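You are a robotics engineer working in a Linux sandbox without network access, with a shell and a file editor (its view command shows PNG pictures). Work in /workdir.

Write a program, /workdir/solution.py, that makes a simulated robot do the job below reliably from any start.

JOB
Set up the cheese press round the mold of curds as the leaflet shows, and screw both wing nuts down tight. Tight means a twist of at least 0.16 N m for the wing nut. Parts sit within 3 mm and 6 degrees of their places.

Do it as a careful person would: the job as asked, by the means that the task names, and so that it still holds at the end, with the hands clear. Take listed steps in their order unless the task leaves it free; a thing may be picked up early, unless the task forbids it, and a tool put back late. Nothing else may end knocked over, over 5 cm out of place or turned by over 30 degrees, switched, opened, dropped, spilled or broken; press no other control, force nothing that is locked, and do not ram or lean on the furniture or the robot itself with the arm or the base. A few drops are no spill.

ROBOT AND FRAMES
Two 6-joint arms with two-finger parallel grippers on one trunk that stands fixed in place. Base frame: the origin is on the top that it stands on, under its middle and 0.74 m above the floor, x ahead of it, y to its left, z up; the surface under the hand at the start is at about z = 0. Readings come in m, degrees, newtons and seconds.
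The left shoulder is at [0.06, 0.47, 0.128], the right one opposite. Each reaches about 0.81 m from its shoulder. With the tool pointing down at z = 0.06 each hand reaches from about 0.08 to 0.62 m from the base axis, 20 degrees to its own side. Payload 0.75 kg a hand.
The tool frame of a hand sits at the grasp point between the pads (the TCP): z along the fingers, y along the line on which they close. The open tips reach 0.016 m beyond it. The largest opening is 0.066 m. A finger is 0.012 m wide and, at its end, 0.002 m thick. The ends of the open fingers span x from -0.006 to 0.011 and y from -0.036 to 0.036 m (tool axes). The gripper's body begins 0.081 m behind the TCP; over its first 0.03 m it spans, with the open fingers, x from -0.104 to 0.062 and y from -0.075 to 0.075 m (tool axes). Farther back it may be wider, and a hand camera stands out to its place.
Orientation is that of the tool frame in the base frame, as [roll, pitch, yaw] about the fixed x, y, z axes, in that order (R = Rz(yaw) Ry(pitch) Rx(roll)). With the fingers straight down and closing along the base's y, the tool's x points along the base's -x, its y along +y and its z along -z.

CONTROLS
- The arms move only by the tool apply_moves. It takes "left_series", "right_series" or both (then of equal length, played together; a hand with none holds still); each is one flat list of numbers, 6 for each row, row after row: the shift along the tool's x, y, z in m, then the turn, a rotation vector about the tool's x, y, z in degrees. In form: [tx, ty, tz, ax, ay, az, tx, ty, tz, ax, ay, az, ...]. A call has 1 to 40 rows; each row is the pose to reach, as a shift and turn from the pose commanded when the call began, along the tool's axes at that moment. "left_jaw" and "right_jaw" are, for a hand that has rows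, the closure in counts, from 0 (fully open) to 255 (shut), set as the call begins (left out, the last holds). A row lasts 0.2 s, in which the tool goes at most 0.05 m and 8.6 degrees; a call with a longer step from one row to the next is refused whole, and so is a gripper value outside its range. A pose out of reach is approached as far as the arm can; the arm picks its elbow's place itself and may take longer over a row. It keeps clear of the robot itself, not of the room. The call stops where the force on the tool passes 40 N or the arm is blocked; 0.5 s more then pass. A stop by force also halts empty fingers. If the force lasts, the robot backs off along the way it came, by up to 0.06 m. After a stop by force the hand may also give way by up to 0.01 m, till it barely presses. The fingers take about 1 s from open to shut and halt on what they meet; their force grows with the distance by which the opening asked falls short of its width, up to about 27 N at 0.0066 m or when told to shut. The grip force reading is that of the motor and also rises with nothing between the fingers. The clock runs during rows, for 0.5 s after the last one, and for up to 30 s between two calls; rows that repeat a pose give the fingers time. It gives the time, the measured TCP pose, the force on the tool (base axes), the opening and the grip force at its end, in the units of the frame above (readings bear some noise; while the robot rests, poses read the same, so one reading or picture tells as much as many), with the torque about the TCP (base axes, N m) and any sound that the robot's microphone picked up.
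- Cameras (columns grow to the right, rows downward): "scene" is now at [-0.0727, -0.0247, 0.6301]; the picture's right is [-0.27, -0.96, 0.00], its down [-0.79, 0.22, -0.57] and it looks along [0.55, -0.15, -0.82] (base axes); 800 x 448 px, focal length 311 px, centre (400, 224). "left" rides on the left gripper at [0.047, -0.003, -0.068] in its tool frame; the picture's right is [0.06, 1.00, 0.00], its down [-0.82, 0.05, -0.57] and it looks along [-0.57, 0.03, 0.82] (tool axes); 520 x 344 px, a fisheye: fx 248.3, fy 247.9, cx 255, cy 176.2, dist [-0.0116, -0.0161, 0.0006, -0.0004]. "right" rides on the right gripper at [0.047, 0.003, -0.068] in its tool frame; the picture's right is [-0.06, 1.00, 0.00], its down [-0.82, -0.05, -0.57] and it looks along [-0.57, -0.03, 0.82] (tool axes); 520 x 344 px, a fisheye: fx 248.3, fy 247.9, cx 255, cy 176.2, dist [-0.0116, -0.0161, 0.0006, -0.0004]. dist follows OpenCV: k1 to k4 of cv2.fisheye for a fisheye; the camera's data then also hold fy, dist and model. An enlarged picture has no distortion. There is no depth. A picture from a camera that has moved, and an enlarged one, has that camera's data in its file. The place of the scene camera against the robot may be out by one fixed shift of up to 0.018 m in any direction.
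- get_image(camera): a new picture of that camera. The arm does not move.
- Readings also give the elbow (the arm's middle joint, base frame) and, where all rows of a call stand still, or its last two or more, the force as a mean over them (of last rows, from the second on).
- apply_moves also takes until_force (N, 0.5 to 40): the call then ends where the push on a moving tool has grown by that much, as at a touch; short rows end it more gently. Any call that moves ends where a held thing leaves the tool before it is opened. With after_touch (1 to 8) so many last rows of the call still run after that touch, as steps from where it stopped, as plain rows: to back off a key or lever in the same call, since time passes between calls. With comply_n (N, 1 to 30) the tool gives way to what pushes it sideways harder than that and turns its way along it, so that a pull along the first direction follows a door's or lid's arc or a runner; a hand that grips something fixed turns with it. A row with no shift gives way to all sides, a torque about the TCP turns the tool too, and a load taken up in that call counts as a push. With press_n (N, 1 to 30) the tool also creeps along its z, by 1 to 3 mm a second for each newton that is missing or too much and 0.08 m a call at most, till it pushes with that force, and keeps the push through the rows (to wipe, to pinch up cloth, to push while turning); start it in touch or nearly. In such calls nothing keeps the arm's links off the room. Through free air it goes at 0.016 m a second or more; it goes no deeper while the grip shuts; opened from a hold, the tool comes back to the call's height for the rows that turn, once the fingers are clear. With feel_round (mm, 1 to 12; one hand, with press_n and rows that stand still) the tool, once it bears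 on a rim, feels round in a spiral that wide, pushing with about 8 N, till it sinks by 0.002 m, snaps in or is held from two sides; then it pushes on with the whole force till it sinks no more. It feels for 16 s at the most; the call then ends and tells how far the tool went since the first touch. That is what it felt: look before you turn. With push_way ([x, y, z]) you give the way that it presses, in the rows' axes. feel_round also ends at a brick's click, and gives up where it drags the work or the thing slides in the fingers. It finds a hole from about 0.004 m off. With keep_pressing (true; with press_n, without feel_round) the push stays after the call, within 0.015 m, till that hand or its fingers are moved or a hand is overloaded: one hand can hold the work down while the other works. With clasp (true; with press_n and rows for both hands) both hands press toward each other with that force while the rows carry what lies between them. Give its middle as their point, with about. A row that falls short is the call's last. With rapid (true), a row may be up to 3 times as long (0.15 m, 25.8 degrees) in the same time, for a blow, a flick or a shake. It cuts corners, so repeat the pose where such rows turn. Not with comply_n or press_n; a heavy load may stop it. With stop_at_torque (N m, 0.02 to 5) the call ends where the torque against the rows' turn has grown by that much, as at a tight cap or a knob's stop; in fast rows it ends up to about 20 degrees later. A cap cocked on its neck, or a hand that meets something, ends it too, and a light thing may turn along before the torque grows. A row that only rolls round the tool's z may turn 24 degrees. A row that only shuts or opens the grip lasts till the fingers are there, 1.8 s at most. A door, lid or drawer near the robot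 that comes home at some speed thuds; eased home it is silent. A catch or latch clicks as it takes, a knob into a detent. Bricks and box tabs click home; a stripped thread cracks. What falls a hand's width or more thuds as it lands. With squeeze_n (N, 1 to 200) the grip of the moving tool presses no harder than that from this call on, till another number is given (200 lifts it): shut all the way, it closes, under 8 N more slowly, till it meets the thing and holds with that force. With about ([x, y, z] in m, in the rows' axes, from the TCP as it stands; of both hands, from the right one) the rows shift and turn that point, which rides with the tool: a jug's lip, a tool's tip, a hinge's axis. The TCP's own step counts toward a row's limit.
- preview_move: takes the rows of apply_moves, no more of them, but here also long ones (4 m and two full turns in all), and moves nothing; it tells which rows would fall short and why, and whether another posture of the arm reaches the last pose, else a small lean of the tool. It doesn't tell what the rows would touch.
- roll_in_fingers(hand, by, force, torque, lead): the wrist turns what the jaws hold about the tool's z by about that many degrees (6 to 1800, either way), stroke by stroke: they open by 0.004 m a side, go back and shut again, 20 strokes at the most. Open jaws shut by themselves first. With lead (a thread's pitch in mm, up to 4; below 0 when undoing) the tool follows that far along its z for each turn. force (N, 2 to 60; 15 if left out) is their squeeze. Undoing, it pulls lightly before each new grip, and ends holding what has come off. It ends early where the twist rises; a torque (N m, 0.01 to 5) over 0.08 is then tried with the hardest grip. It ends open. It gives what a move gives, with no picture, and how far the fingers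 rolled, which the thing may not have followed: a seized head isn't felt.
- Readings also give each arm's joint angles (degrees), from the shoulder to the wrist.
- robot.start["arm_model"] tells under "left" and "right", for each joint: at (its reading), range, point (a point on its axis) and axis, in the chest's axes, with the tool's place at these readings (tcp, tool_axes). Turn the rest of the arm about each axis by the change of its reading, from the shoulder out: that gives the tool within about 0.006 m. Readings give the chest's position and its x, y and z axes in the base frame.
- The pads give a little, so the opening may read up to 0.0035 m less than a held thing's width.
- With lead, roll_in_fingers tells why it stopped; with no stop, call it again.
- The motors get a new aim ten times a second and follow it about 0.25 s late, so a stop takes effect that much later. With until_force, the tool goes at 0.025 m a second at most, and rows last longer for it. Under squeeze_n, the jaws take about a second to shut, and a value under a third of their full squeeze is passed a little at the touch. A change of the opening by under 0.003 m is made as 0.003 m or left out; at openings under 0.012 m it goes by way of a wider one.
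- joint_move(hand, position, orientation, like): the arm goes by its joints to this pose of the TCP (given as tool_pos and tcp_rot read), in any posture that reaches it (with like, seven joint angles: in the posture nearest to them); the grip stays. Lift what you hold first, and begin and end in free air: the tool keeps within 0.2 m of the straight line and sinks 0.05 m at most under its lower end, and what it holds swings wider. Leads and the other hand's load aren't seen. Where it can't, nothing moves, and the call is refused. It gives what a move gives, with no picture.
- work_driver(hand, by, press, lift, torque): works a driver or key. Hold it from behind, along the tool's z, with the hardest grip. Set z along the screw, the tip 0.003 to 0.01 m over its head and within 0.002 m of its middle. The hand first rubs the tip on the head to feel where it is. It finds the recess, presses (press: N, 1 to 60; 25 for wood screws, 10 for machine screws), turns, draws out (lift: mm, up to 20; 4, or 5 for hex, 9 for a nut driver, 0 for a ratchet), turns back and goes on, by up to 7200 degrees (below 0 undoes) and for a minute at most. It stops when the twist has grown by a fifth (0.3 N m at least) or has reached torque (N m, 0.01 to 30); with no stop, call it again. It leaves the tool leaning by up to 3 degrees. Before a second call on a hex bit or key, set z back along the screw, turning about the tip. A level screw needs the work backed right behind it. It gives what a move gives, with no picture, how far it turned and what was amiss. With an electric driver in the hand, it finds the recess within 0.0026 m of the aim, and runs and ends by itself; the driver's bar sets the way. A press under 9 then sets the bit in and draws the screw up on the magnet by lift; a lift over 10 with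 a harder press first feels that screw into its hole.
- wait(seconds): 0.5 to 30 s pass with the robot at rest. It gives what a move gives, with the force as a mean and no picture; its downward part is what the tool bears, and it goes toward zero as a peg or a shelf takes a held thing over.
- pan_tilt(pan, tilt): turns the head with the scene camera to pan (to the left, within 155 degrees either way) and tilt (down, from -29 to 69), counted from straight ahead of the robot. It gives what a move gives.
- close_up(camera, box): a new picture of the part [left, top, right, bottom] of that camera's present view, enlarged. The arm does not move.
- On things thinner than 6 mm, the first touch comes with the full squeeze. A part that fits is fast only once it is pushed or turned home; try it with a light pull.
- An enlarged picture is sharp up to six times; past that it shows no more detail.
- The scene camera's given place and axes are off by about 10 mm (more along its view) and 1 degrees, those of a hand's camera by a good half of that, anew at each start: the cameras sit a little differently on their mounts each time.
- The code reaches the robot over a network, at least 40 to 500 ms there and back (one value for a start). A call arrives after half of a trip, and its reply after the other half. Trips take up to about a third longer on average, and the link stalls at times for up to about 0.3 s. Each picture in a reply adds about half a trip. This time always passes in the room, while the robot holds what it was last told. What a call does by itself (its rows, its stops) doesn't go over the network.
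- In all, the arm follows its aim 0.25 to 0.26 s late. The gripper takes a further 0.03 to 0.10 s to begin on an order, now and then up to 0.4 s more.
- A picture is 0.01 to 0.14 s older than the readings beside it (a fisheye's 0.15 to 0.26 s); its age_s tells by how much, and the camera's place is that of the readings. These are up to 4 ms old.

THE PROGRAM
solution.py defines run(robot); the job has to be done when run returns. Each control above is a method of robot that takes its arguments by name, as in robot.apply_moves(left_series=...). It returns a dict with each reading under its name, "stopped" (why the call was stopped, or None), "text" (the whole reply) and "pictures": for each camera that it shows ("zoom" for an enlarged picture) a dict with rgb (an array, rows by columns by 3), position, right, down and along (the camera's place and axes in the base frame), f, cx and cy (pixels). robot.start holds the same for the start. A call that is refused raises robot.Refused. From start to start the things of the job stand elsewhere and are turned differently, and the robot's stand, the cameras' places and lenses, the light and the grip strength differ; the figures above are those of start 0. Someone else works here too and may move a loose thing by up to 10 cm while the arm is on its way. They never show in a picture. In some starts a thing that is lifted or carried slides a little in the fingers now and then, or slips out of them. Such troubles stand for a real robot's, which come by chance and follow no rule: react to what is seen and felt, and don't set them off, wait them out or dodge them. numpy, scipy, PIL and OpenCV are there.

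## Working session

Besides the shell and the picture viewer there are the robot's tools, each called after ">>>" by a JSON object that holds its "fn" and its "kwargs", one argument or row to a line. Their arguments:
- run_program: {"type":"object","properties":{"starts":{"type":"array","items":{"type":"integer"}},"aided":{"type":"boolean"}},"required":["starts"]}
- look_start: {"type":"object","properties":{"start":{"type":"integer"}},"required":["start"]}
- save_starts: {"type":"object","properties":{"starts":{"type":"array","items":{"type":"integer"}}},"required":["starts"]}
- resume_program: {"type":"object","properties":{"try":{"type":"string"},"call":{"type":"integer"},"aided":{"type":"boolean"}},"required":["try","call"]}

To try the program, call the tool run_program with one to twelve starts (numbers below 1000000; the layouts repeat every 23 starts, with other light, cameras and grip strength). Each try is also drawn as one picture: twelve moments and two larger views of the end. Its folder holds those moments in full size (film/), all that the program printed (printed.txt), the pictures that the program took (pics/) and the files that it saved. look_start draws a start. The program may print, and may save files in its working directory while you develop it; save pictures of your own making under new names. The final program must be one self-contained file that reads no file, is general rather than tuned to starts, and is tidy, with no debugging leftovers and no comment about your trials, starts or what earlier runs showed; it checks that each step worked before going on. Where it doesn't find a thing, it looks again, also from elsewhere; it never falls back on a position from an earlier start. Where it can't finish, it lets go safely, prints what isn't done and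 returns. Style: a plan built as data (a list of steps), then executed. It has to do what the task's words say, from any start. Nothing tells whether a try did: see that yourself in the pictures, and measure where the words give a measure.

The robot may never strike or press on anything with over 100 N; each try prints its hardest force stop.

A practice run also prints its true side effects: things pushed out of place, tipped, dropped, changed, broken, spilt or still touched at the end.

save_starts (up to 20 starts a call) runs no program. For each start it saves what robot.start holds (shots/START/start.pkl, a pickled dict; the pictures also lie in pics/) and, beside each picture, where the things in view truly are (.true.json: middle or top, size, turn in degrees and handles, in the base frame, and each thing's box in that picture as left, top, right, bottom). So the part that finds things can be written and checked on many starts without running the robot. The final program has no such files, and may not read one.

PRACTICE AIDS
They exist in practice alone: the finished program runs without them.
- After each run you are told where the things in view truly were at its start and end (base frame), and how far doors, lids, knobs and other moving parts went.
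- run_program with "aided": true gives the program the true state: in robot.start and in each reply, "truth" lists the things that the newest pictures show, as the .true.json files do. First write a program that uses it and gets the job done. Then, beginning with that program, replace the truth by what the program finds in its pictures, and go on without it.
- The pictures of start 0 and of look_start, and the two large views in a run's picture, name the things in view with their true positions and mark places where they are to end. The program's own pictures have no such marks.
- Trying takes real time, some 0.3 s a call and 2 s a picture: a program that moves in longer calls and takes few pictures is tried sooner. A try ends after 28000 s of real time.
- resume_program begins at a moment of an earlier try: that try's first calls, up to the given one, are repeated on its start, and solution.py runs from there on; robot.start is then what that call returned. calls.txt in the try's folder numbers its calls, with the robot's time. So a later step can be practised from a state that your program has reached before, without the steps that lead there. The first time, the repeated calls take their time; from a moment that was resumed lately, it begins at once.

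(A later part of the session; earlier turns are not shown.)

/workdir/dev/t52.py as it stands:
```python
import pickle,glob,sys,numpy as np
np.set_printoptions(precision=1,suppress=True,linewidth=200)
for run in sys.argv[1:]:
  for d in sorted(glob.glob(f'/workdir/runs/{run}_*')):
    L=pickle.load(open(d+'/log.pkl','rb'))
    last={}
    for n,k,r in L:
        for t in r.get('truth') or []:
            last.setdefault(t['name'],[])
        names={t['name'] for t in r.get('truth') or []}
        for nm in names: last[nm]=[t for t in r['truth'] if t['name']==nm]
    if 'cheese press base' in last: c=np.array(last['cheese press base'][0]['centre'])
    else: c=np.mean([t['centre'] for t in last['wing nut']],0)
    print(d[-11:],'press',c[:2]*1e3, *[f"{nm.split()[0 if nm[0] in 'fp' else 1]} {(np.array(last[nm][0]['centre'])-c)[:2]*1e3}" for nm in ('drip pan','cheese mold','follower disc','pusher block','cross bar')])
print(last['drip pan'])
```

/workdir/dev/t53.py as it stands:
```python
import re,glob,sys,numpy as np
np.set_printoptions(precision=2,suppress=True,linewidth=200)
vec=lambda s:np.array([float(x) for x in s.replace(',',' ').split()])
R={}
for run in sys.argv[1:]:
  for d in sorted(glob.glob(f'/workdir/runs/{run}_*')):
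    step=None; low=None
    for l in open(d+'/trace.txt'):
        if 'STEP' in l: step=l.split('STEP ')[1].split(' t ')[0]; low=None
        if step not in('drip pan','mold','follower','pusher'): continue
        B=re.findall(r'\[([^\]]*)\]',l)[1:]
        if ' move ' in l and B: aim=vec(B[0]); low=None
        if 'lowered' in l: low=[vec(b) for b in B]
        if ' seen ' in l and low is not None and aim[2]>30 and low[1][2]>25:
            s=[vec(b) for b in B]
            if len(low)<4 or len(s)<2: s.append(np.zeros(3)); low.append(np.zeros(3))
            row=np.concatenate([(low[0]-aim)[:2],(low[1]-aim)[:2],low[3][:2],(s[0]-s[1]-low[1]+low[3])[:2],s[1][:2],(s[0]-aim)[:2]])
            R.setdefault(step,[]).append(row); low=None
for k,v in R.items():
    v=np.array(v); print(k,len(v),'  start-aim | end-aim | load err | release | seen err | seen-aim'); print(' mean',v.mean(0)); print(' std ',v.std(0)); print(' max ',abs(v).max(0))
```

>>> {"fn": "run_program", "kwargs": {
  "starts": [26,31,29,36,23,27,49,54,39,25,32,34],
  "aided": true
}}

```text
start 26: the program ran to its end; ended at 1761 s after 937 calls; force stops 0; side effects: none; picture: runs/035_start26/film.png
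truly, at the start (base frame, m): drip pan middle [0.197, 0.323, 0.021], turned 103.0 degrees; cheese mold middle [0.487, 0.349, 0.053], turned 167.0 degrees; follower disc middle [0.34, -0.19, 0.026], turned -90.0 degrees; pusher block middle [0.326, -0.363, 0.035], turned 103.0 degrees; cross bar middle [0.474, -0.207, 0.02], turned 69.0 degrees; thrust collar middle [0.155, -0.31, 0.007], turned 103.0 degrees; thrust collar middle [0.168, -0.132, 0.01], turned -86.0 degrees; wing nut middle [0.138, -0.135, 0.009], turned 62.0 degrees; wing nut middle [0.175, -0.39, 0.009], turned 148.0 degrees; cheese press base middle [0.305, 0.05, 0.095], turned -90.0 degrees; blue peg board middle [0.355, -0.255, 0.009], turned -90.0 degrees; cheese press leaflet middle [0.645, 0.05, 0.133], turned -90.0 degrees; blue cutting board middle [0.345, 0.347, 0.005], turned -84.0 degrees
truly, at the end (base frame, m): drip pan middle [0.305, 0.05, 0.044], turned 56.0 degrees; cheese mold middle [0.305, 0.051, 0.079], turned 120.0 degrees; follower disc middle [0.306, 0.051, 0.105], turned -65.0 degrees; pusher block middle [0.306, 0.051, 0.124], turned 166.0 degrees; cross bar middle [0.305, 0.049, 0.159], turned 90.0 degrees; thrust collar middle [0.305, -0.05, 0.176], turned 106.0 degrees; thrust collar middle [0.305, 0.15, 0.176], turned -176.0 degrees; wing nut middle [0.305, -0.05, 0.195], turned -19.0 degrees; wing nut middle [0.305, 0.15, 0.195], turned -133.0 degrees; blue cutting board middle [0.345, 0.347, 0.005], turned -84.0 degrees; blue peg board middle [0.355, -0.255, 0.009], turned -90.0 degrees
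The right wing nut bore a twist of 0.45 N m.
The left wing nut bore a twist of 0.40 N m.
The press is set up and tight.
cpu 353

start 31: the program ran to its end; ended at 1578 s after 998 calls; force stops 0; side effects: none; picture: runs/035_start31/film.png
truly, at the start (base frame, m): drip pan middle [0.194, 0.172, 0.021], turned -87.0 degrees; cheese mold middle [0.441, 0.299, 0.053], turned -83.0 degrees; follower disc middle [0.363, -0.33, 0.026], turned -19.0 degrees; pusher block middle [0.393, -0.43, 0.035], turned 25.0 degrees; cross bar middle [0.455, -0.374, 0.02], turned -93.0 degrees; thrust collar middle [0.143, -0.319, 0.007], turned -121.0 degrees; thrust collar middle [0.208, -0.441, 0.017], turned 124.0 degrees; wing nut middle [0.217, -0.324, 0.019], turned 137.0 degrees; wing nut middle [0.172, -0.381, 0.009], turned 143.0 degrees; blue cutting board middle [0.321, 0.237, 0.005], turned -89.0 degrees; blue peg board middle [0.355, -0.369, 0.009], turned -93.0 degrees; cheese press base middle [0.305, -0.05, 0.095], turned -90.0 degrees
truly, at the end (base frame, m): drip pan middle [0.306, -0.05, 0.044], turned -85.0 degrees; cheese mold middle [0.306, -0.049, 0.079], turned -144.0 degrees; follower disc middle [0.305, -0.049, 0.105], turned 22.0 degrees; pusher block middle [0.305, -0.048, 0.124], turned 94.0 degrees; cross bar middle [0.305, -0.05, 0.159], turned -90.0 degrees; thrust collar middle [0.305, -0.15, 0.176], turned -126.0 degrees; thrust collar middle [0.305, 0.05, 0.176], turned 42.0 degrees; wing nut middle [0.305, -0.15, 0.195], turned 149.0 degrees; wing nut middle [0.305, 0.05, 0.195], turned -140.0 degrees; blue peg board middle [0.355, -0.369, 0.009], turned -93.0 degrees; blue cutting board middle [0.321,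 0.237, 0.005], turned -89.0 degrees
The right wing nut bore a twist of 0.49 N m.
The left wing nut bore a twist of 0.43 N m.
The press is set up and tight.
cpu 355

start 29: the program ran to its end; ended at 5888 s after 3071 calls; force stops 0; side effects: none; picture: runs/035_start29/film.png
truly, at the start (base frame, m): drip pan middle [0.181, 0.232, 0.021], turned 117.0 degrees; cheese mold middle [0.415, 0.24, 0.053], turned -14.0 degrees; follower disc middle [0.339, -0.28, 0.026], turned -166.0 degrees; pusher block middle [0.355, -0.495, 0.035], turned -44.0 degrees; cross bar middle [0.466, -0.311, 0.02], turned -110.0 degrees; thrust collar middle [0.254, -0.3, 0.017], turned 170.0 degrees; thrust collar middle [0.247, -0.486, 0.017], turned -91.0 degrees; wing nut middle [0.174, -0.227, 0.009], turned -36.0 degrees; wing nut middle [0.161, -0.329, 0.009], turned -83.0 degrees; blue cutting board middle [0.35, 0.237, 0.005], turned -89.0 degrees; blue peg board middle [0.363, -0.363, 0.009], turned -91.0 degrees
truly, at the end (base frame, m): drip pan middle [0.305, -0.049, 0.044], turned 147.0 degrees; cheese mold middle [0.306, -0.049, 0.079], turned -81.0 degrees; follower disc middle [0.306, -0.049, 0.105], turned -151.0 degrees; pusher block middle [0.306, -0.048, 0.124], turned 9.0 degrees; cross bar middle [0.305, -0.05, 0.159], turned -90.0 degrees; thrust collar middle [0.305, 0.05, 0.176], turned 157.0 degrees; thrust collar middle [0.305, -0.15, 0.176], turned -51.0 degrees; wing nut middle [0.305, -0.15, 0.195], turned -129.0 degrees; wing nut middle [0.305, 0.05, 0.195], turned 9.0 degrees; blue peg board middle [0.363, -0.363, 0.009], turned -91.0 degrees; blue cutting board middle [0.35, 0.237, 0.005], turned -89.0 degrees
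The right wing nut bore a twist of 0.50 N m.
Not done: tightening the left wing nut
cpu 929

start 36: the program ran to its end; ended at 1623 s after 724 calls; force stops 0; side effects: none; picture: runs/035_start36/film.png
truly, at the start (base frame, m): drip pan middle [0.243, 0.184, 0.021], turned -101.0 degrees; cheese mold middle [0.452, 0.307, 0.053], turned 84.0 degrees; follower disc middle [0.34, -0.29, 0.026], turned -90.0 degrees; pusher block middle [0.367, -0.378, 0.035], turned -139.0 degrees; cross bar middle [0.506, -0.293, 0.02], turned 94.0 degrees; thrust collar middle [0.284, -0.437, 0.017], turned 57.0 degrees; thrust collar middle [0.16, -0.243, 0.007], turned 60.0 degrees; wing nut middle [0.177, -0.322, 0.009], turned 89.0 degrees; wing nut middle [0.231, -0.412, 0.019], turned 81.0 degrees; blue cutting board middle [0.31, 0.254, 0.005], turned -89.0 degrees; blue peg board middle [0.355, -0.355, 0.009], turned -90.0 degrees; cheese press base middle [0.305, -0.05, 0.095], turned -90.0 degrees
truly, at the end (base frame, m): drip pan middle [0.305, -0.05, 0.044], turned -97.0 degrees; cheese mold middle [0.304, -0.049, 0.079], turned 18.0 degrees; follower disc middle [0.305, -0.05, 0.105], turned -62.0 degrees; pusher block middle [0.305, -0.05, 0.124], turned -117.0 degrees; cross bar middle [0.304, -0.051, 0.159], turned 90.0 degrees; thrust collar middle [0.305, 0.05, 0.176], turned 137.0 degrees; thrust collar middle [0.305, -0.15, 0.176], turned 43.0 degrees; wing nut middle [0.305, 0.05, 0.195], turned 40.0 degrees; wing nut middle [0.305, -0.15, 0.195], turned 51.0 degrees; blue peg board middle [0.355, -0.355, 0.009], turned -90.0 degrees; blue cutting board middle [0.31, 0.254, 0.005], turned -89.0 degrees
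The right wing nut bore a twist of 0.47 N m.
The left wing nut bore a twist of 0.63 N m.
The press is set up and tight.
cpu 309

start 23: the program ran to its end; ended at 1437 s after 713 calls; force stops 0; side effects: none; picture: runs/035_start23/film.png
truly, at the start (base frame, m): drip pan middle [0.174, 0.251, 0.02], turned -39.0 degrees; cheese mold middle [0.464, 0.299, 0.053], turned -140.0 degrees; follower disc middle [0.444, -0.352, 0.026], turned -7.0 degrees; pusher block middle [0.336, -0.332, 0.035], turned 160.0 degrees; cross bar middle [0.433, -0.45, 0.02], turned -177.0 degrees; thrust collar middle [0.19, -0.469, 0.011], turned 99.0 degrees; thrust collar middle [0.292, -0.275, 0.017], turned -153.0 degrees; wing nut middle [0.168, -0.239, 0.009], turned -91.0 degrees; wing nut middle [0.191, -0.34, 0.009], turned 61.0 degrees; blue peg board middle [0.363, -0.337, 0.009], turned -88.0 degrees; blue cutting board middle [0.349, 0.299, 0.005], turned -87.0 degrees; cheese press base middle [0.305, -0.05, 0.095], turned -90.0 degrees
truly, at the end (base frame, m): drip pan middle [0.305, -0.051, 0.044], turned -37.0 degrees; cheese mold middle [0.305, -0.05, 0.079], turned 172.0 degrees; follower disc middle [0.306, -0.05, 0.105], turned 36.0 degrees; pusher block middle [0.306, -0.049, 0.124], turned -151.0 degrees; cross bar middle [0.305, -0.05, 0.159], turned -90.0 degrees; thrust collar middle [0.304, 0.05, 0.176], turned 34.0 degrees; thrust collar middle [0.305, -0.15, 0.176], turned -136.0 degrees; wing nut middle [0.305, 0.05, 0.195], turned 70.0 degrees; wing nut middle [0.305, -0.15, 0.195], turned 160.0 degrees; blue peg board middle [0.363, -0.337, 0.009], turned -88.0 degrees; blue cutting board middle [0.349, 0.299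, 0.005], turned -87.0 degrees
The right wing nut bore a twist of 0.46 N m.
The left wing nut bore a twist of 0.48 N m.
The press is set up and tight.
cpu 287

start 27: the program ran to its end; ended at 1481 s after 666 calls; force stops 0; side effects: none; picture: runs/035_start27/film.png
truly, at the start (base frame, m): drip pan middle [0.183, 0.321, 0.021], turned 6.0 degrees; cheese mold middle [0.473, 0.351, 0.053], turned 65.0 degrees; follower disc middle [0.358, -0.229, 0.026], turned 158.0 degrees; pusher block middle [0.396, -0.43, 0.035], turned 18.0 degrees; cross bar middle [0.455, -0.305, 0.02], turned -90.0 degrees; thrust collar middle [0.251, -0.257, 0.017], turned 81.0 degrees; thrust collar middle [0.17, -0.269, 0.007], turned 28.0 degrees; wing nut middle [0.223, -0.354, 0.019], turned -161.0 degrees; wing nut middle [0.248, -0.44, 0.019], turned -141.0 degrees; blue peg board middle [0.355, -0.305, 0.009], turned -90.0 degrees; blue cutting board middle [0.321, 0.346, 0.005], turned -100.0 degrees
truly, at the end (base frame, m): drip pan middle [0.306, -0.001, 0.044], turned -54.0 degrees; cheese mold middle [0.306, 0.0, 0.079], turned -13.0 degrees; follower disc middle [0.306, 0.0, 0.105], turned 171.0 degrees; pusher block middle [0.306, 0.0, 0.124], turned 97.0 degrees; cross bar middle [0.305, -0.001, 0.159], turned -90.0 degrees; thrust collar middle [0.304, -0.1, 0.176], turned 93.0 degrees; thrust collar middle [0.305, 0.1, 0.176], turned -66.0 degrees; wing nut middle [0.305, 0.1, 0.195], turned 41.0 degrees; wing nut middle [0.305, -0.1, 0.195], turned -178.0 degrees; blue cutting board middle [0.321, 0.346, 0.005], turned -100.0 degrees; blue peg board middle [0.355, -0.305, 0.009], turned -90.0 degrees
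The right wing nut bore a twist of 0.52 N m.
The left wing nut bore a twist of 0.41 N m.
The press is set up and tight.
cpu 259

start 49: the program ran to its end; ended at 1818 s after 1004 calls; force stops 1, the hardest at 47 N; side effects: none; picture: runs/035_start49/film.png
truly, at the start (base frame, m): drip pan middle [0.197, 0.323, 0.021], turned 103.0 degrees; cheese mold middle [0.487, 0.349, 0.053], turned 167.0 degrees; follower disc middle [0.34, -0.19, 0.026], turned -90.0 degrees; pusher block middle [0.326, -0.363, 0.035], turned 103.0 degrees; cross bar middle [0.474, -0.207, 0.02], turned 69.0 degrees; thrust collar middle [0.155, -0.31, 0.007], turned 103.0 degrees; thrust collar middle [0.168, -0.132, 0.01], turned -86.0 degrees; wing nut middle [0.138, -0.135, 0.009], turned 62.0 degrees; wing nut middle [0.175, -0.39, 0.009], turned 148.0 degrees; cheese press base middle [0.305, 0.05, 0.095], turned -90.0 degrees; blue peg board middle [0.355, -0.255, 0.009], turned -90.0 degrees; cheese press leaflet middle [0.645, 0.05, 0.133], turned -90.0 degrees; blue cutting board middle [0.345, 0.347, 0.005], turned -84.0 degrees
truly, at the end (base frame, m): drip pan middle [0.305, 0.05, 0.044], turned 58.0 degrees; cheese mold middle [0.305, 0.051, 0.079], turned 120.0 degrees; follower disc middle [0.305, 0.05, 0.105], turned -56.0 degrees; pusher block middle [0.305, 0.05, 0.124], turned 170.0 degrees; cross bar middle [0.305, 0.051, 0.159], turned 90.0 degrees; thrust collar middle [0.305, -0.05, 0.176], turned 114.0 degrees; thrust collar middle [0.305, 0.15, 0.176], turned 57.0 degrees; wing nut middle [0.305, -0.05, 0.195], turned -21.0 degrees; wing nut middle [0.305, 0.15, 0.195], turned 50.0 degrees; blue cutting board middle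 [0.345, 0.347, 0.005], turned -84.0 degrees; blue peg board middle [0.355, -0.255, 0.009], turned -90.0 degrees
The right wing nut bore a twist of 0.42 N m.
The left wing nut bore a twist of 0.45 N m.
The press is set up and tight.
cpu 378

start 54: the program ran to its end; ended at 1550 s after 877 calls; force stops 0; side effects: none; picture: runs/035_start54/film.png
truly, at the start (base frame, m): drip pan middle [0.194, 0.172, 0.021], turned -87.0 degrees; cheese mold middle [0.441, 0.299, 0.053], turned -83.0 degrees; follower disc middle [0.363, -0.33, 0.026], turned -19.0 degrees; pusher block middle [0.393, -0.43, 0.035], turned 25.0 degrees; cross bar middle [0.455, -0.374, 0.02], turned -93.0 degrees; thrust collar middle [0.143, -0.319, 0.007], turned -121.0 degrees; thrust collar middle [0.208, -0.441, 0.017], turned 124.0 degrees; wing nut middle [0.217, -0.324, 0.019], turned 137.0 degrees; wing nut middle [0.172, -0.381, 0.009], turned 143.0 degrees; blue peg board middle [0.355, -0.369, 0.009], turned -93.0 degrees; blue cutting board middle [0.321, 0.237, 0.005], turned -89.0 degrees
truly, at the end (base frame, m): drip pan middle [0.306, -0.05, 0.044], turned -87.0 degrees; cheese mold middle [0.306, -0.049, 0.079], turned -119.0 degrees; follower disc middle [0.307, -0.05, 0.105], turned 35.0 degrees; pusher block middle [0.307, -0.05, 0.124], turned 91.0 degrees; cross bar middle [0.305, -0.05, 0.159], turned -90.0 degrees; thrust collar middle [0.305, -0.151, 0.176], turned -128.0 degrees; thrust collar middle [0.305, 0.05, 0.176], turned 41.0 degrees; wing nut middle [0.305, -0.15, 0.195], turned 125.0 degrees; wing nut middle [0.306, 0.05, 0.195], turned 36.0 degrees; blue peg board middle [0.355, -0.369, 0.009], turned -93.0 degrees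; blue cutting board middle [0.321, 0.237, 0.005], turned -89.0 degrees
The right wing nut bore a twist of 0.44 N m.
The left wing nut bore a twist of 0.59 N m.
The press is set up and tight.
cpu 357

start 39: the program ran to its end; ended at 1731 s after 822 calls; force stops 0; side effects: none; picture: runs/035_start39/film.png
truly, at the start (base frame, m): drip pan middle [0.222, 0.315, 0.021], turned -141.0 degrees; cheese mold middle [0.458, 0.291, 0.053], turned 171.0 degrees; follower disc middle [0.34, -0.29, 0.026], turned -90.0 degrees; pusher block middle [0.556, -0.398, 0.021], turned -81.0 degrees; cross bar middle [0.349, -0.497, 0.02], turned -94.0 degrees; thrust collar middle [0.191, -0.296, 0.017], turned -67.0 degrees; thrust collar middle [0.153, -0.254, 0.007], turned -61.0 degrees; wing nut middle [0.25, -0.434, 0.019], turned -78.0 degrees; wing nut middle [0.167, -0.383, 0.009], turned 117.0 degrees; blue peg board middle [0.355, -0.355, 0.009], turned -90.0 degrees; blue cutting board middle [0.347, 0.276, 0.005], turned -82.0 degrees; cheese press base middle [0.305, -0.05, 0.095], turned -90.0 degrees
truly, at the end (base frame, m): drip pan middle [0.305, -0.05, 0.044], turned 170.0 degrees; cheese mold middle [0.305, -0.049, 0.079], turned 131.0 degrees; follower disc middle [0.306, -0.049, 0.105], turned -66.0 degrees; pusher block middle [0.306, -0.049, 0.124], turned -97.0 degrees; cross bar middle [0.305, -0.05, 0.159], turned -90.0 degrees; thrust collar middle [0.304, 0.05, 0.176], turned -23.0 degrees; thrust collar middle [0.305, -0.15, 0.176], turned -64.0 degrees; wing nut middle [0.305, 0.05, 0.195], turned -140.0 degrees; wing nut middle [0.305, -0.15, 0.195], turned 0.0 degrees; blue peg board middle [0.355, -0.355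, 0.009], turned -90.0 degrees; blue cutting board middle [0.347, 0.276, 0.005], turned -82.0 degrees
The right wing nut bore a twist of 0.47 N m.
The left wing nut bore a twist of 0.40 N m.
The press is set up and tight.
cpu 323

start 25: the program ran to its end; ended at 1365 s after 682 calls; force stops 0; side effects: none; picture: runs/035_start25/film.png
truly, at the start (base frame, m): drip pan middle [0.176, 0.309, 0.019], turned -142.0 degrees; cheese mold middle [0.459, 0.353, 0.053], turned 38.0 degrees; follower disc middle [0.341, -0.187, 0.026], turned -88.0 degrees; pusher block middle [0.317, -0.385, 0.035], turned 34.0 degrees; cross bar middle [0.468, -0.361, 0.02], turned -43.0 degrees; thrust collar middle [0.184, -0.24, 0.012], turned 90.0 degrees; thrust collar middle [0.148, -0.138, 0.007], turned 92.0 degrees; wing nut middle [0.237, -0.331, 0.019], turned -21.0 degrees; wing nut middle [0.288, -0.11, 0.011], turned 1.0 degrees; cheese press base middle [0.305, 0.05, 0.095], turned -90.0 degrees; blue peg board middle [0.359, -0.252, 0.009], turned -88.0 degrees; cheese press leaflet middle [0.645, 0.05, 0.133], turned -90.0 degrees; blue cutting board middle [0.357, 0.352, 0.005], turned -91.0 degrees
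truly, at the end (base frame, m): drip pan middle [0.305, 0.05, 0.044], turned -96.0 degrees; cheese mold middle [0.305, 0.051, 0.079], turned -9.0 degrees; follower disc middle [0.306, 0.052, 0.105], turned -59.0 degrees; pusher block middle [0.306, 0.052, 0.124], turned 111.0 degrees; cross bar middle [0.306, 0.051, 0.159], turned -90.0 degrees; thrust collar middle [0.305, 0.15, 0.176], turned 74.0 degrees; thrust collar middle [0.305, -0.05, 0.176], turned 81.0 degrees; wing nut middle [0.305, 0.15, 0.195], turned 33.0 degrees; wing nut middle [0.305, -0.05, 0.195], turned -20.0 degrees; blue cutting board middle [0.357, 0.352, 0.005], turned -91.0 degrees; blue peg board middle [0.359, -0.252, 0.009], turned -88.0 degrees
The right wing nut bore a twist of 0.43 N m.
The left wing nut bore a twist of 0.55 N m.
The press is set up and tight.
cpu 273

start 32: the program ran to its end; ended at 3668 s after 1013 calls; force stops 0; side effects: none; picture: runs/035_start32/film.png
truly, at the start (base frame, m): drip pan middle [0.195, 0.253, 0.021], turned 85.0 degrees; cheese mold middle [0.411, 0.219, 0.053], turned -65.0 degrees; follower disc middle [0.356, -0.385, 0.026], turned -118.0 degrees; pusher block middle [0.518, -0.31, 0.035], turned -156.0 degrees; cross bar middle [0.455, -0.355, 0.02], turned -90.0 degrees; thrust collar middle [0.148, -0.336, 0.007], turned -166.0 degrees; thrust collar middle [0.195, -0.196, 0.01], turned -179.0 degrees; wing nut middle [0.249, -0.343, 0.019], turned 51.0 degrees; wing nut middle [0.196, -0.376, 0.019], turned 109.0 degrees; blue cutting board middle [0.32, 0.274, 0.005], turned -80.0 degrees; blue peg board middle [0.355, -0.355, 0.009], turned -90.0 degrees; cheese press base middle [0.305, -0.05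, 0.095], turned -90.0 degrees
truly, at the end (base frame, m): drip pan middle [0.305, -0.05, 0.044], turned 69.0 degrees; cheese mold middle [0.305, -0.049, 0.08], turned -88.0 degrees; follower disc middle [0.305, -0.049, 0.105], turned -74.0 degrees; pusher block middle [0.58, -0.304, 0.021], turned -93.0 degrees; cross bar middle [0.455, -0.355, 0.02], turned -90.0 degrees; thrust collar middle [0.148, -0.336, 0.007], turned -166.0 degrees; thrust collar middle [0.195, -0.196, 0.01], turned -179.0 degrees; wing nut middle [0.25, -0.341, 0.019], turned 51.0 degrees; wing nut middle [0.197, -0.379, 0.019], turned 109.0 degrees; blue peg board middle [0.355, -0.355, 0.009], turned -90.0 degrees; blue cutting board middle [0.32, 0.274, 0.005], turned -80.0 degrees
Not done: pusher, cross bar, right collar, left collar, right wing nut, left wing nut, running the left wing nut down, tightening the right wing nut, tightening the left wing nut
cpu 859

start 34: the program ran to its end; ended at 1372 s after 725 calls; force stops 0; side effects: none; picture: runs/035_start34/film.png
truly, at the start (base frame, m): drip pan middle [0.227, 0.39, 0.021], turned -124.0 degrees; cheese mold middle [0.402, 0.334, 0.053], turned -84.0 degrees; follower disc middle [0.34, -0.24, 0.026], turned -90.0 degrees; pusher block middle [0.366, -0.418, 0.035], turned 78.0 degrees; cross bar middle [0.48, -0.269, 0.02], turned 108.0 degrees; thrust collar middle [0.209, -0.171, 0.017], turned -170.0 degrees; thrust collar middle [0.229, -0.381, 0.017], turned 79.0 degrees; wing nut middle [0.177, -0.301, 0.011], turned 70.0 degrees; wing nut middle [0.15, -0.236, 0.009], turned -15.0 degrees; cheese press base middle [0.305, 0.0, 0.095], turned -90.0 degrees; blue peg board middle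 [0.355, -0.305, 0.009], turned -90.0 degrees; cheese press leaflet middle [0.645, 0.0, 0.133], turned -90.0 degrees; blue cutting board middle [0.347, 0.349, 0.005], turned -84.0 degrees
truly, at the end (base frame, m): drip pan middle [0.306, 0.001, 0.044], turned 159.0 degrees; cheese mold middle [0.306, 0.0, 0.079], turned -129.0 degrees; follower disc middle [0.305, 0.0, 0.105], turned -72.0 degrees; pusher block middle [0.305, 0.0, 0.124], turned 148.0 degrees; cross bar middle [0.305, 0.0, 0.159], turned 90.0 degrees; thrust collar middle [0.305, 0.1, 0.176], turned -140.0 degrees; thrust collar middle [0.305, -0.1, 0.176], turned 110.0 degrees; wing nut middle [0.305, 0.1, 0.195], turned 40.0 degrees; wing nut middle [0.305, -0.1, 0.195], turned 161.0 degrees; blue cutting board middle [0.347, 0.349, 0.005], turned -84.0 degrees; blue peg board middle [0.355, -0.305, 0.009], turned -90.0 degrees
The right wing nut bore a twist of 0.49 N m.
The left wing nut bore a twist of 0.46 N m.
The press is set up and tight.
cpu 293
```

```bash
cd /workdir; grep -E "SETBACK" runs/035_*/trace.txt | grep -v -E "start29|start32" | cut -c1-200; echo; sed -n '/STEP running/,$p' runs/035_start29/trace.txt | cut -c1-200 | head -60
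```

```text
runs/035_start26/trace.txt:[568] SETBACK the fingers missed the part ['main', 'persist', 'mount', 'take']
runs/035_start31/trace.txt:[558] SETBACK the right hand is held back ['persist', 'mount', 'take', 'align']
runs/035_start31/trace.txt:[728] SETBACK the fingers missed the part ['main', 'persist', 'mount', 'take']
runs/035_start34/trace.txt:[406] SETBACK the right arm was stopped: stopped in row 8 (right hand): the held thing left the tool; the commanded pose is now the measured one ['persist', 'mount', 'take',
runs/035_start36/trace.txt:[98] SETBACK the left arm finds no free way ['mount', 'locate', 'inspect', 'views_of', 'travel', 'route']
runs/035_start39/trace.txt:[430] SETBACK the right arm was stopped: stopped in row 5 (right hand): the held thing left the tool; the commanded pose is now the measured one ['persist', 'mount', 'take',
runs/035_start39/trace.txt:[550] SETBACK the right arm was stopped: stopped in row 6 (right hand): the held thing left the tool; the commanded pose is now the measured one ['persist', 'mount', 'insert
runs/035_start49/trace.txt:[553] SETBACK the fingers missed the part ['main', 'persist', 'mount', 'take']
runs/035_start49/trace.txt:[610] SETBACK the right arm was stopped: stopped in row 2 (right hand): the force on the tool passed its limit at 47 N (the readings are from after the stop); the commanded 
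runs/035_start49/trace.txt:[664] SETBACK the right arm cannot reach there ['take', 'align', 'slide', 'send', 'command']
runs/035_start54/trace.txt:[69] SETBACK the part has been moved ['persist', 'mount', 'take', 'check_unmoved']
runs/035_start54/trace.txt:[452] SETBACK the right arm was stopped: stopped in row 7 (right hand): the held thing left the tool; the commanded pose is now the measured one ['persist', 'mount', 'take',
runs/035_start54/trace.txt:[619] SETBACK the fingers missed the part ['main', 'persist', 'mount', 'take']

[2716] STEP running the left wing nut down t 5043.2
[2747] STEP tightening the right wing nut t 5121.7
[2826]   turn right twist 0.50 z 183.8 calls 15 [-1.5, -1.2, 0.3] err [ 1.03 -0.17  0.47] stopped in row 22 (right hand): the torque grew by the amoun
[2831]  seen nut 0.79 [ 315.54 -150.7   195.05] tilt 0.6 roll -0 err [0.36 0.11 0.05]
[2831] STEP tightening the left wing nut t 5327.1
[2890]   turn left twist 0.41 z 182.7 calls 17 [-0.3, 1.9, -0.9] err [-0.28  0.22 -0.56] stopped in row 23 (left hand): the torque grew by the amount
[2896]  seen nut 0.64 [317.74  48.79 185.22] tilt 177.1 roll 0 err [ 0.44 -0.39 -9.78]
[2896] SETBACK the left wing nut is not tight on its collar ['run', 'main', 'persist', 'screw']
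[2900] found 2 views 0 s {}
[2903]   held nut 0.45 [-1.4  0.1 -0.3  0.2  0.   0.9] gap 55.8 err [-0.55 -0.29 13.07]
[2907]   held nut 0.44 [ 0.5 -0.1 -0.2  0.   0.   0.5] gap 55.8 err [ 0.73 -0.11 13.24]
[2911] SETBACK the fingers missed the left wing nut ['persist', 'screw', 'half_turn']
[2916] found 2 views 0 s {}
[2919]   held nut 0.48 [ 0.2 -0.1 -0.4 -0.  -0.   1.5] gap 56.2 err [-0.66 -0.07 13.2 ]
[2924]   held nut 0.46 [-0.4  0.2  0.  -0.1 -0.1 -0.3] gap 56.2 err [ 0.61 -0.47 13.53]
[2926] SETBACK the fingers missed the left wing nut ['persist', 'screw', 'half_turn']
[2931] found 2 views 0 s {}
[2934]   held nut 0.45 [-0.4  0.2 -0.2  0.1  0.   0.3] gap 56.2 err [-0.4  -0.09 13.24]
[2938]   held nut 0.49 [ 0.3  0.2 -0.3 -0.   0.   0.5] gap 56.2 err [ 0.76 -0.06 13.1 ]
[2941] SETBACK the fingers missed the left wing nut ['persist', 'screw', 'half_turn']
[2946] found 2 views 0 s {}
[2949]   held nut 0.48 [-0.1  0.  -0.1  0.1  0.  -0.2] gap 55.5 err [-0.45 -0.23 13.51]
[2954]   held nut 0.45 [ 0.2  0.  -0.1  0.1  0.   0.4] gap 55.5 err [ 0.63 -0.09 13.29]
[2957] SETBACK the fingers missed the left wing nut ['persist', 'screw', 'half_turn']
[2962] found 2 views 0 s {}
[2965]   held nut 0.46 [-1.4  0.  -0.4  0.1  0.   0.7] gap 56.2 err [-0.54 -0.34 13.08]
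[2972]   held nut 0.45 [ 0.5  0.2 -0.2  0.   0.   1.1] gap 56.2 err [ 0.91 -0.03 13.1 ]
[2974] SETBACK the fingers missed the left wing nut ['persist', 'screw', 'half_turn']
[2979] found 2 views 0 s {}
[2982]   held nut 0.43 [-0.2  0.  -0.1 -0.   0.  -0.3] gap 56.3 err [ 0.54 -0.05 13.48]
[2988]   held nut 0.46 [ 0.1 -0.  -0.3  0.1  0.  -0. ] gap 56.3 err [ 0.85 -0.08 12.97]
[2991] SETBACK the fingers missed the left wing nut ['persist', 'screw', 'half_turn']
[2996] found 2 views 0 s {}
[2999]   held nut 0.46 [-1.6  0.1 -0.5  0.1 -0.   0.3] gap 55.7 err [-1.09 -0.38 13.14]
[3003]   held nut 0.44 [ 0.5 -0.1 -0.2  0.1  0.   0.4] gap 55.7 err [ 0.2  -0.57 13.41]
[3004] SETBACK the fingers missed the left wing nut ['persist', 'screw', 'half_turn']
[3009] found 2 views 0 s {}
[3012]   held nut 0.51 [-0.1  0.2 -0.3  0.1  0.   0.1] gap 56.3 err [-0.24 -0.33 12.99]
[3017]   held nut 0.48 [ 0.  -0.  -0.1  0.   0.1 -0.1] gap 56.3 err [ 0.45 -0.16 13.49]
[3021] SETBACK the fingers missed the left wing nut ['persist', 'screw', 'half_turn']
[3026] found 2 views 0 s {}
[3029]   held nut 0.47 [ 0.1 -0.1 -0.3  0.1 -0.   2.8] gap 55.6 err [-0.49  0.07 13.05]
[3035]   held nut 0.46 [  0.1   0.3  -0.6   0.   -0.  -15.9] gap 55.6 err [ 0.55 -0.27 12.94]
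[3038] SETBACK the fingers missed the left wing nut ['persist', 'screw', 'half_turn']
[3044] found 2 views 0 s {}
[3047]   held nut 0.47 [ 0.   0.  -0.3 -0.1 -0.   0.1] gap 55.7 err [ 0.39 -0.75 13.06]
[3052]   held nut 0.44 [ 0.2  0.1 -0.  -0.   0.  -0. ] gap 55.7 err [-0.03 -0.64 13.45]
[3055] SETBACK the fingers missed the left wing nut ['persist', 'screw', 'half_turn']
[3060] found 2 views 0 s {}
[3063]   held nut 0.51 [-0.2 -0.1 -0.3 -0.1  0.  -0.1] gap 55.6 err [-0.34 -0.18 12.84]
[3067]   held nut 0.49 [ 0.2  0.  -0.6 -0.1  0.  -0.3] gap 55.6 err [-0.79 -0.5  12.84]
[3069] SETBACK the fingers missed the left wing nut ['persist', 'screw', 'half_turn']
[3069] STEP clearing the hands t 5879.7
```

```bash
cd /workdir; sed -n '/STEP pusher/,$p' runs/035_start32/trace.txt | cut -c1-250 | head -60; cd dev; python3 t52.py 035; python3 t53.py 035
```

```text
[169] STEP pusher t 443.4
[173]  seen pusher 0.87 [ 520.94 -325.31   34.72] tilt 0.2 roll 0 err [ 0.64  0.07 -0.28]
[173]  move right cost 0.37 width 42 open 58 gripcost 0.00 lean 0 0 to [308.69 -63.98  98.52] 0 0.2 s 
[180] SETBACK the right arm was stopped: stopped in row 8 (right hand): the held thing left the tool; the commanded pose is now the measured one ['persist', 'mount', 'take', 'lift', 'rise_by', 'slide']
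[186] found 2 views 8 s {'pusher': [[308, -64, 123]], 'bar': [[457, -370, 20]], 'collar': [[151, -350, 6], [197, -209, 12]], 'nut': [[253, -354, 19], [200, -397, 19]]}
[190]  seen pusher 0.36 [283.84 -61.68 109.77] tilt 23.1 roll 3 err [-298.5   258.04   88.77]
[195] found 2 views 10 s {'pusher': [[502, 113, 21]], 'bar': [[457, -370, 20]], 'collar': [[151, -350, 6], [198, -210, 12]], 'nut': [[253, -354, 19], [197, -388, 19]]}
[199]  seen pusher 0.04 [508.32 139.76  36.51] tilt 82.7 roll -4 err [-74.02 459.48  15.51]
[204]  seen pusher 0.34 [291.01 -79.31 103.28] tilt 16.8 roll -5 err [-291.33  240.41   82.28]
[223] found 8 views 2 s {'pusher': [[446, 402, 34]]}
[228]  seen pusher 0.37 [469.84 369.87  31.06] tilt 94.3 roll -0 err [-112.51  689.59   10.06]
[232] found 2 views 10 s {'pusher': [[244, -341, 34]], 'bar': [[457, -370, 20]], 'collar': [[151, -350, 6], [199, -210, 12]], 'nut': [[243, -336, 19]]}
[236]  seen pusher 0.19 [ 259.75 -344.85   39.28] tilt 9.2 roll 7 err [-322.59  -25.12   18.28]
[255] found 8 views 2 s {'pusher': [[188, -401, 21]]}
[259]  seen pusher 0.15 [ 203.28 -412.52   30.71] tilt 89.1 roll -1 err [-379.06  -92.79    9.71]
[259] SETBACK the pusher is not found ['main', 'persist', 'mount', 'locate']
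[264] found 2 views 10 s {'pusher': [[482, 111, 21]], 'bar': [[457, -370, 20]], 'collar': [[151, -350, 6], [198, -210, 12]], 'nut': [[253, -354, 19], [200, -397, 19]]}
[269]  seen pusher 0.25 [477.94 112.74  21.71] tilt 92.5 roll 0 err [-104.4   432.47    0.71]
[273] found 2 views 10 s {'pusher': [[168, -107, 21]], 'bar': [[457, -370, 20]], 'collar': [[151, -350, 6], [199, -210, 12]], 'nut': [[253, -354, 19], [200, -397, 19]]}
[277]  seen pusher -0.20 [ 173.33 -103.38   15.94] tilt 88.0 roll -1 err [-409.01  216.35   -5.06]
[281]  seen pusher 0.38 [330.85 -65.93 106.1 ] tilt 16.5 roll -1 err [-251.5   253.79   85.1 ]
[299] found 8 views 2 s {'pusher': [[449, 402, 34]]}
[304]  seen pusher -0.05 [441.32 398.12  34.02] tilt 13.6 roll -14 err [-141.02  717.85   13.02]
[308] found 2 views 10 s {'pusher': [[417, 105, 21]], 'bar': [[457, -370, 20]], 'collar': [[151, -350, 6], [198, -210, 12]], 'nut': [[253, -354, 19], [197, -388, 19]]}
[312]  seen pusher 0.26 [416.25 108.6   21.9 ] tilt 89.8 roll 1 err [-166.09  428.33    0.9 ]
[330] found 8 views 2 s {'pusher': [[168, -326, 21]]}
[334]  seen pusher 0.18 [ 170.59 -349.02   39.18] tilt 80.1 roll 8 err [-411.75  -29.29   18.18]
[334] SETBACK the pusher is not found ['main', 'persist', 'mount', 'locate']
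[339] found 2 views 10 s {'pusher': [[244, -341, 34]], 'bar': [[457, -370, 20]], 'collar': [[151, -350, 6], [198, -209, 12]], 'nut': [[243, -335, 19], [197, -388, 19]]}
[343]  seen pusher -0.04 [ 241.29 -339.75   31.9 ] tilt 8.8 roll -9 err [-341.05  -20.02   10.9 ]
[347] found 2 views 10 s {'pusher': [[410, 105, 21]], 'bar': [[457, -370, 20]], 'collar': [[151, -350, 6], [199, -210, 12]], 'nut': [[253, -354, 19], [197, -388, 19]]}
[351]  seen pusher 0.23 [412.42 106.7   20.96] tilt 93.2 roll 0 err [-169.92  426.43   -0.04]
[356]  seen pusher 0.28 [305.7  -75.93  70.36] tilt 17.6 roll -7 err [-276.64  243.79   49.36]
[375] found 8 views 2 s {'pusher': [[516, 113, 21]]}
[380]  seen pusher 0.10 [521.66 133.25  29.53] tilt 100.0 roll -1 err [-60.68 452.97   8.53]
[384] found 2 views 9 s {'pusher': [[243, -341, 34]], 'bar': [[457, -370, 20]], 'collar': [[151, -350, 6], [198, -210, 12]], 'nut': [[243, -336, 19], [199, -397, 19]]}
[388]  seen pusher 0.24 [ 249.27 -341.44   46.23] tilt 10.2 roll -3 err [-333.07  -21.72   25.23]
[407] found 8 views 3 s {'pusher': [[347, 442, 21]]}
[412]  seen pusher 0.07 [320.32 467.09  25.83] tilt 105.3 roll -3 err [-262.02  786.82    4.83]
[412] SETBACK the pusher is not found ['main', 'persist', 'mount', 'locate']
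[417] found 2 views 10 s {'pusher': [[500, 113, 21]], 'bar': [[457, -370, 20]], 'collar': [[151, -350, 6], [199, -210, 12]], 'nut': [[253, -354, 19], [200, -397, 19]]}
[421]  seen pusher 0.17 [470.24 122.84  37.96] tilt 2.2 roll 1 err [-112.11  442.57   16.96]
[425] found 2 views 10 s {'pusher': [[70, 76, 24]], 'bar': [[457, -370, 20]], 'collar': [[151, -350, 6], [198, -210, 12]], 'nut': [[253, -354, 19], [200, -398, 19]]}
[429]  seen pusher -0.04 [77.73 78.67 24.89] tilt 11.9 roll -2 err [-504.61  398.39    3.89]
[434]  seen pusher 0.44 [294.11 -84.57  94.4 ] tilt 27.1 roll -5 err [-288.23  235.16   73.4 ]
[453] found 8 views 1 s {'pusher': [[195, -443, 31]]}
[458]  seen pusher 0.34 [ 170.46 -458.05   25.97] tilt 82.1 roll -5 err [-411.88 -138.33    4.97]
[462] found 2 views 8 s {'pusher': [[482, 111, 21]], 'bar': [[457, -370, 20]], 'collar': [[151, -350, 6], [198, -210, 12]], 'nut': [[253, -354, 19]]}
[466]  seen pusher -1.62 [480.83 116.97   7.58] tilt 109.0 roll 1 err [-101.51  436.69  -13.42]
[486] found 8 views 1 s {'pusher': [[312, 437, 21]]}
[492]  seen pusher 0.03 [309.06 434.42  21.88] tilt 85.7 roll -1 err [-273.28  754.14    0.88]
[492] SETBACK the pusher is not found ['main', 'persist', 'mount', 'locate']
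[497] found 2 views 9 s {'pusher': [[505, 114, 21]], 'bar': [[457, -370, 20]], 'collar': [[151, -350, 6], [198, -210, 12]], 'nut': [[253, -354, 19]]}
[501]  seen pusher -0.38 [499.76 116.01  15.23] tilt 95.1 roll 0 err [-82.58 435.73  -5.77]
[505] found 2 views 10 s {'pusher': [[166, -396, 21]], 'bar': [[457, -370, 20]], 'collar': [[151, -350, 6], [197, -209, 12]], 'nut': [[253, -354, 19]]}
[509]  seen pusher 0.27 [ 183.12 -387.6    39.33] tilt 16.2 roll 8 err [-399.23  -67.87   18.33]
[513]  seen pusher 0.28 [313.8  -86.87 107.67] tilt 20.2 roll -3 err [-268.54  232.86   86.67]
[532] found 8 views 2 s {'pusher': [[194, -330, 31]]}
[536]  seen pusher 0.15 [ 188.87 -329.36   37.3 ] tilt 95.1 roll 1 err [-393.47   -9.63   16.3 ]
[540] found 2 views 9 s {'pusher': [[243, -341, 34]], 'bar': [[457, -370, 20]], 'collar': [[151, -350, 6], [199, -210, 12]], 'nut': [[245, -337, 19], [197, -388, 19]]}
035_start23 press [305. -50.] pan [ 0. -1.] mold [0. 0.] follower [1. 0.] pusher [1. 1.] bar [0. 0.]
035_start25 press [305.  50.] pan [0. 0.] mold [0. 1.] follower [1. 2.] pusher [1. 2.] bar [1. 1.]
035_start26 press [305.  50.] pan [0. 0.] mold [0. 1.] follower [1. 1.] pusher [1. 1.] bar [ 0. -1.]
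035_start27 press [305.   0.] pan [ 1. -1.] mold [1. 0.] follower [1. 0.] pusher [1. 0.] bar [ 0. -1.]
035_start29 press [305. -50.] pan [0. 1.] mold [1. 1.] follower [1. 1.] pusher [1. 2.] bar [0. 0.]
035_start31 press [305. -50.] pan [1. 0.] mold [1. 1.] follower [0. 1.] pusher [0. 2.] bar [0. 0.]
035_start32 press [305. -50.] pan [0. 0.] mold [0. 1.] follower [0. 1.] pusher [ 275. -254.] bar [ 150. -305.]
035_start34 press [305.   0.] pan [1. 1.] mold [1. 0.] follower [0. 0.] pusher [0. 0.] bar [0. 0.]
035_start36 press [305. -50.] pan [0. 0.] mold [-1.  1.] follower [0. 0.] pusher [0. 0.] bar [-1. -1.]
035_start39 press [305. -50.] pan [0. 0.] mold [0. 1.] follower [1. 1.] pusher [1. 1.] bar [0. 0.]
035_start49 press [305.  50.] pan [0. 0.] mold [0. 1.] follower [0. 0.] pusher [0. 0.] bar [0. 1.]
035_start54 press [305. -50.] pan [1. 0.] mold [1. 1.] follower [2. 0.] pusher [2. 0.] bar [0. 0.]
[{'name': 'drip pan', 'centre': [0.306, -0.05, 0.044], 'size': [0.14, 0.14, 0.022], 'yaw': -87.0, 'tilt': 0, 'foot_top_z': [0.033, 0.055]}]
drip pan 13   start-aim | end-aim | load err | release | seen err | seen-aim
 mean [-0.22  0.05 -0.07 -0.17 -0.16 -0.05  0.14 -0.18  0.   -0.09  0.23 -0.39]
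 std  [0.31 0.47 0.41 0.59 0.38 0.45 0.33 0.32 0.31 0.38 0.37 0.88]
 max  [0.79 1.43 1.12 1.29 1.12 1.08 0.92 1.01 0.58 0.71 1.04 2.12]
mold 12   start-aim | end-aim | load err | release | seen err | seen-aim
 mean [-0.01 -0.17 -0.05 -0.18 -0.11 -0.19 -0.12 -0.04  0.05 -0.07 -0.01 -0.1 ]
 std  [0.46 1.06 0.44 0.66 0.35 0.25 0.23 0.43 0.31 0.26 0.42 0.6 ]
 max  [0.74 3.31 0.67 1.56 0.59 0.63 0.86 1.08 0.55 0.66 0.63 1.21]
follower 12   start-aim | end-aim | load err | release | seen err | seen-aim
 mean [ 0.11 -0.37  0.58  1.02  0.18  0.21 -0.08 -0.15 -0.15 -0.04  0.16  0.61]
 std  [0.36 0.71 0.36 0.28 0.52 0.41 0.05 0.41 0.35 0.51 0.45 0.55]
 max  [0.71 2.12 1.34 1.51 1.08 0.84 0.18 1.12 0.76 1.26 0.92 1.28]
pusher 49   start-aim | end-aim | load err | release | seen err | seen-aim
 mean [ 0.01 -0.03  0.13  0.02  0.02 -0.12  0.07  0.01  0.31 -0.33  0.49 -0.18]
 std  [0.32 0.41 0.42 0.6  0.37 0.34 0.51 0.59 0.47 0.58 0.7  0.89]
 max  [0.58 1.43 0.96 1.35 0.83 0.74 1.37 1.34 1.61 2.07 2.6  1.85]
```

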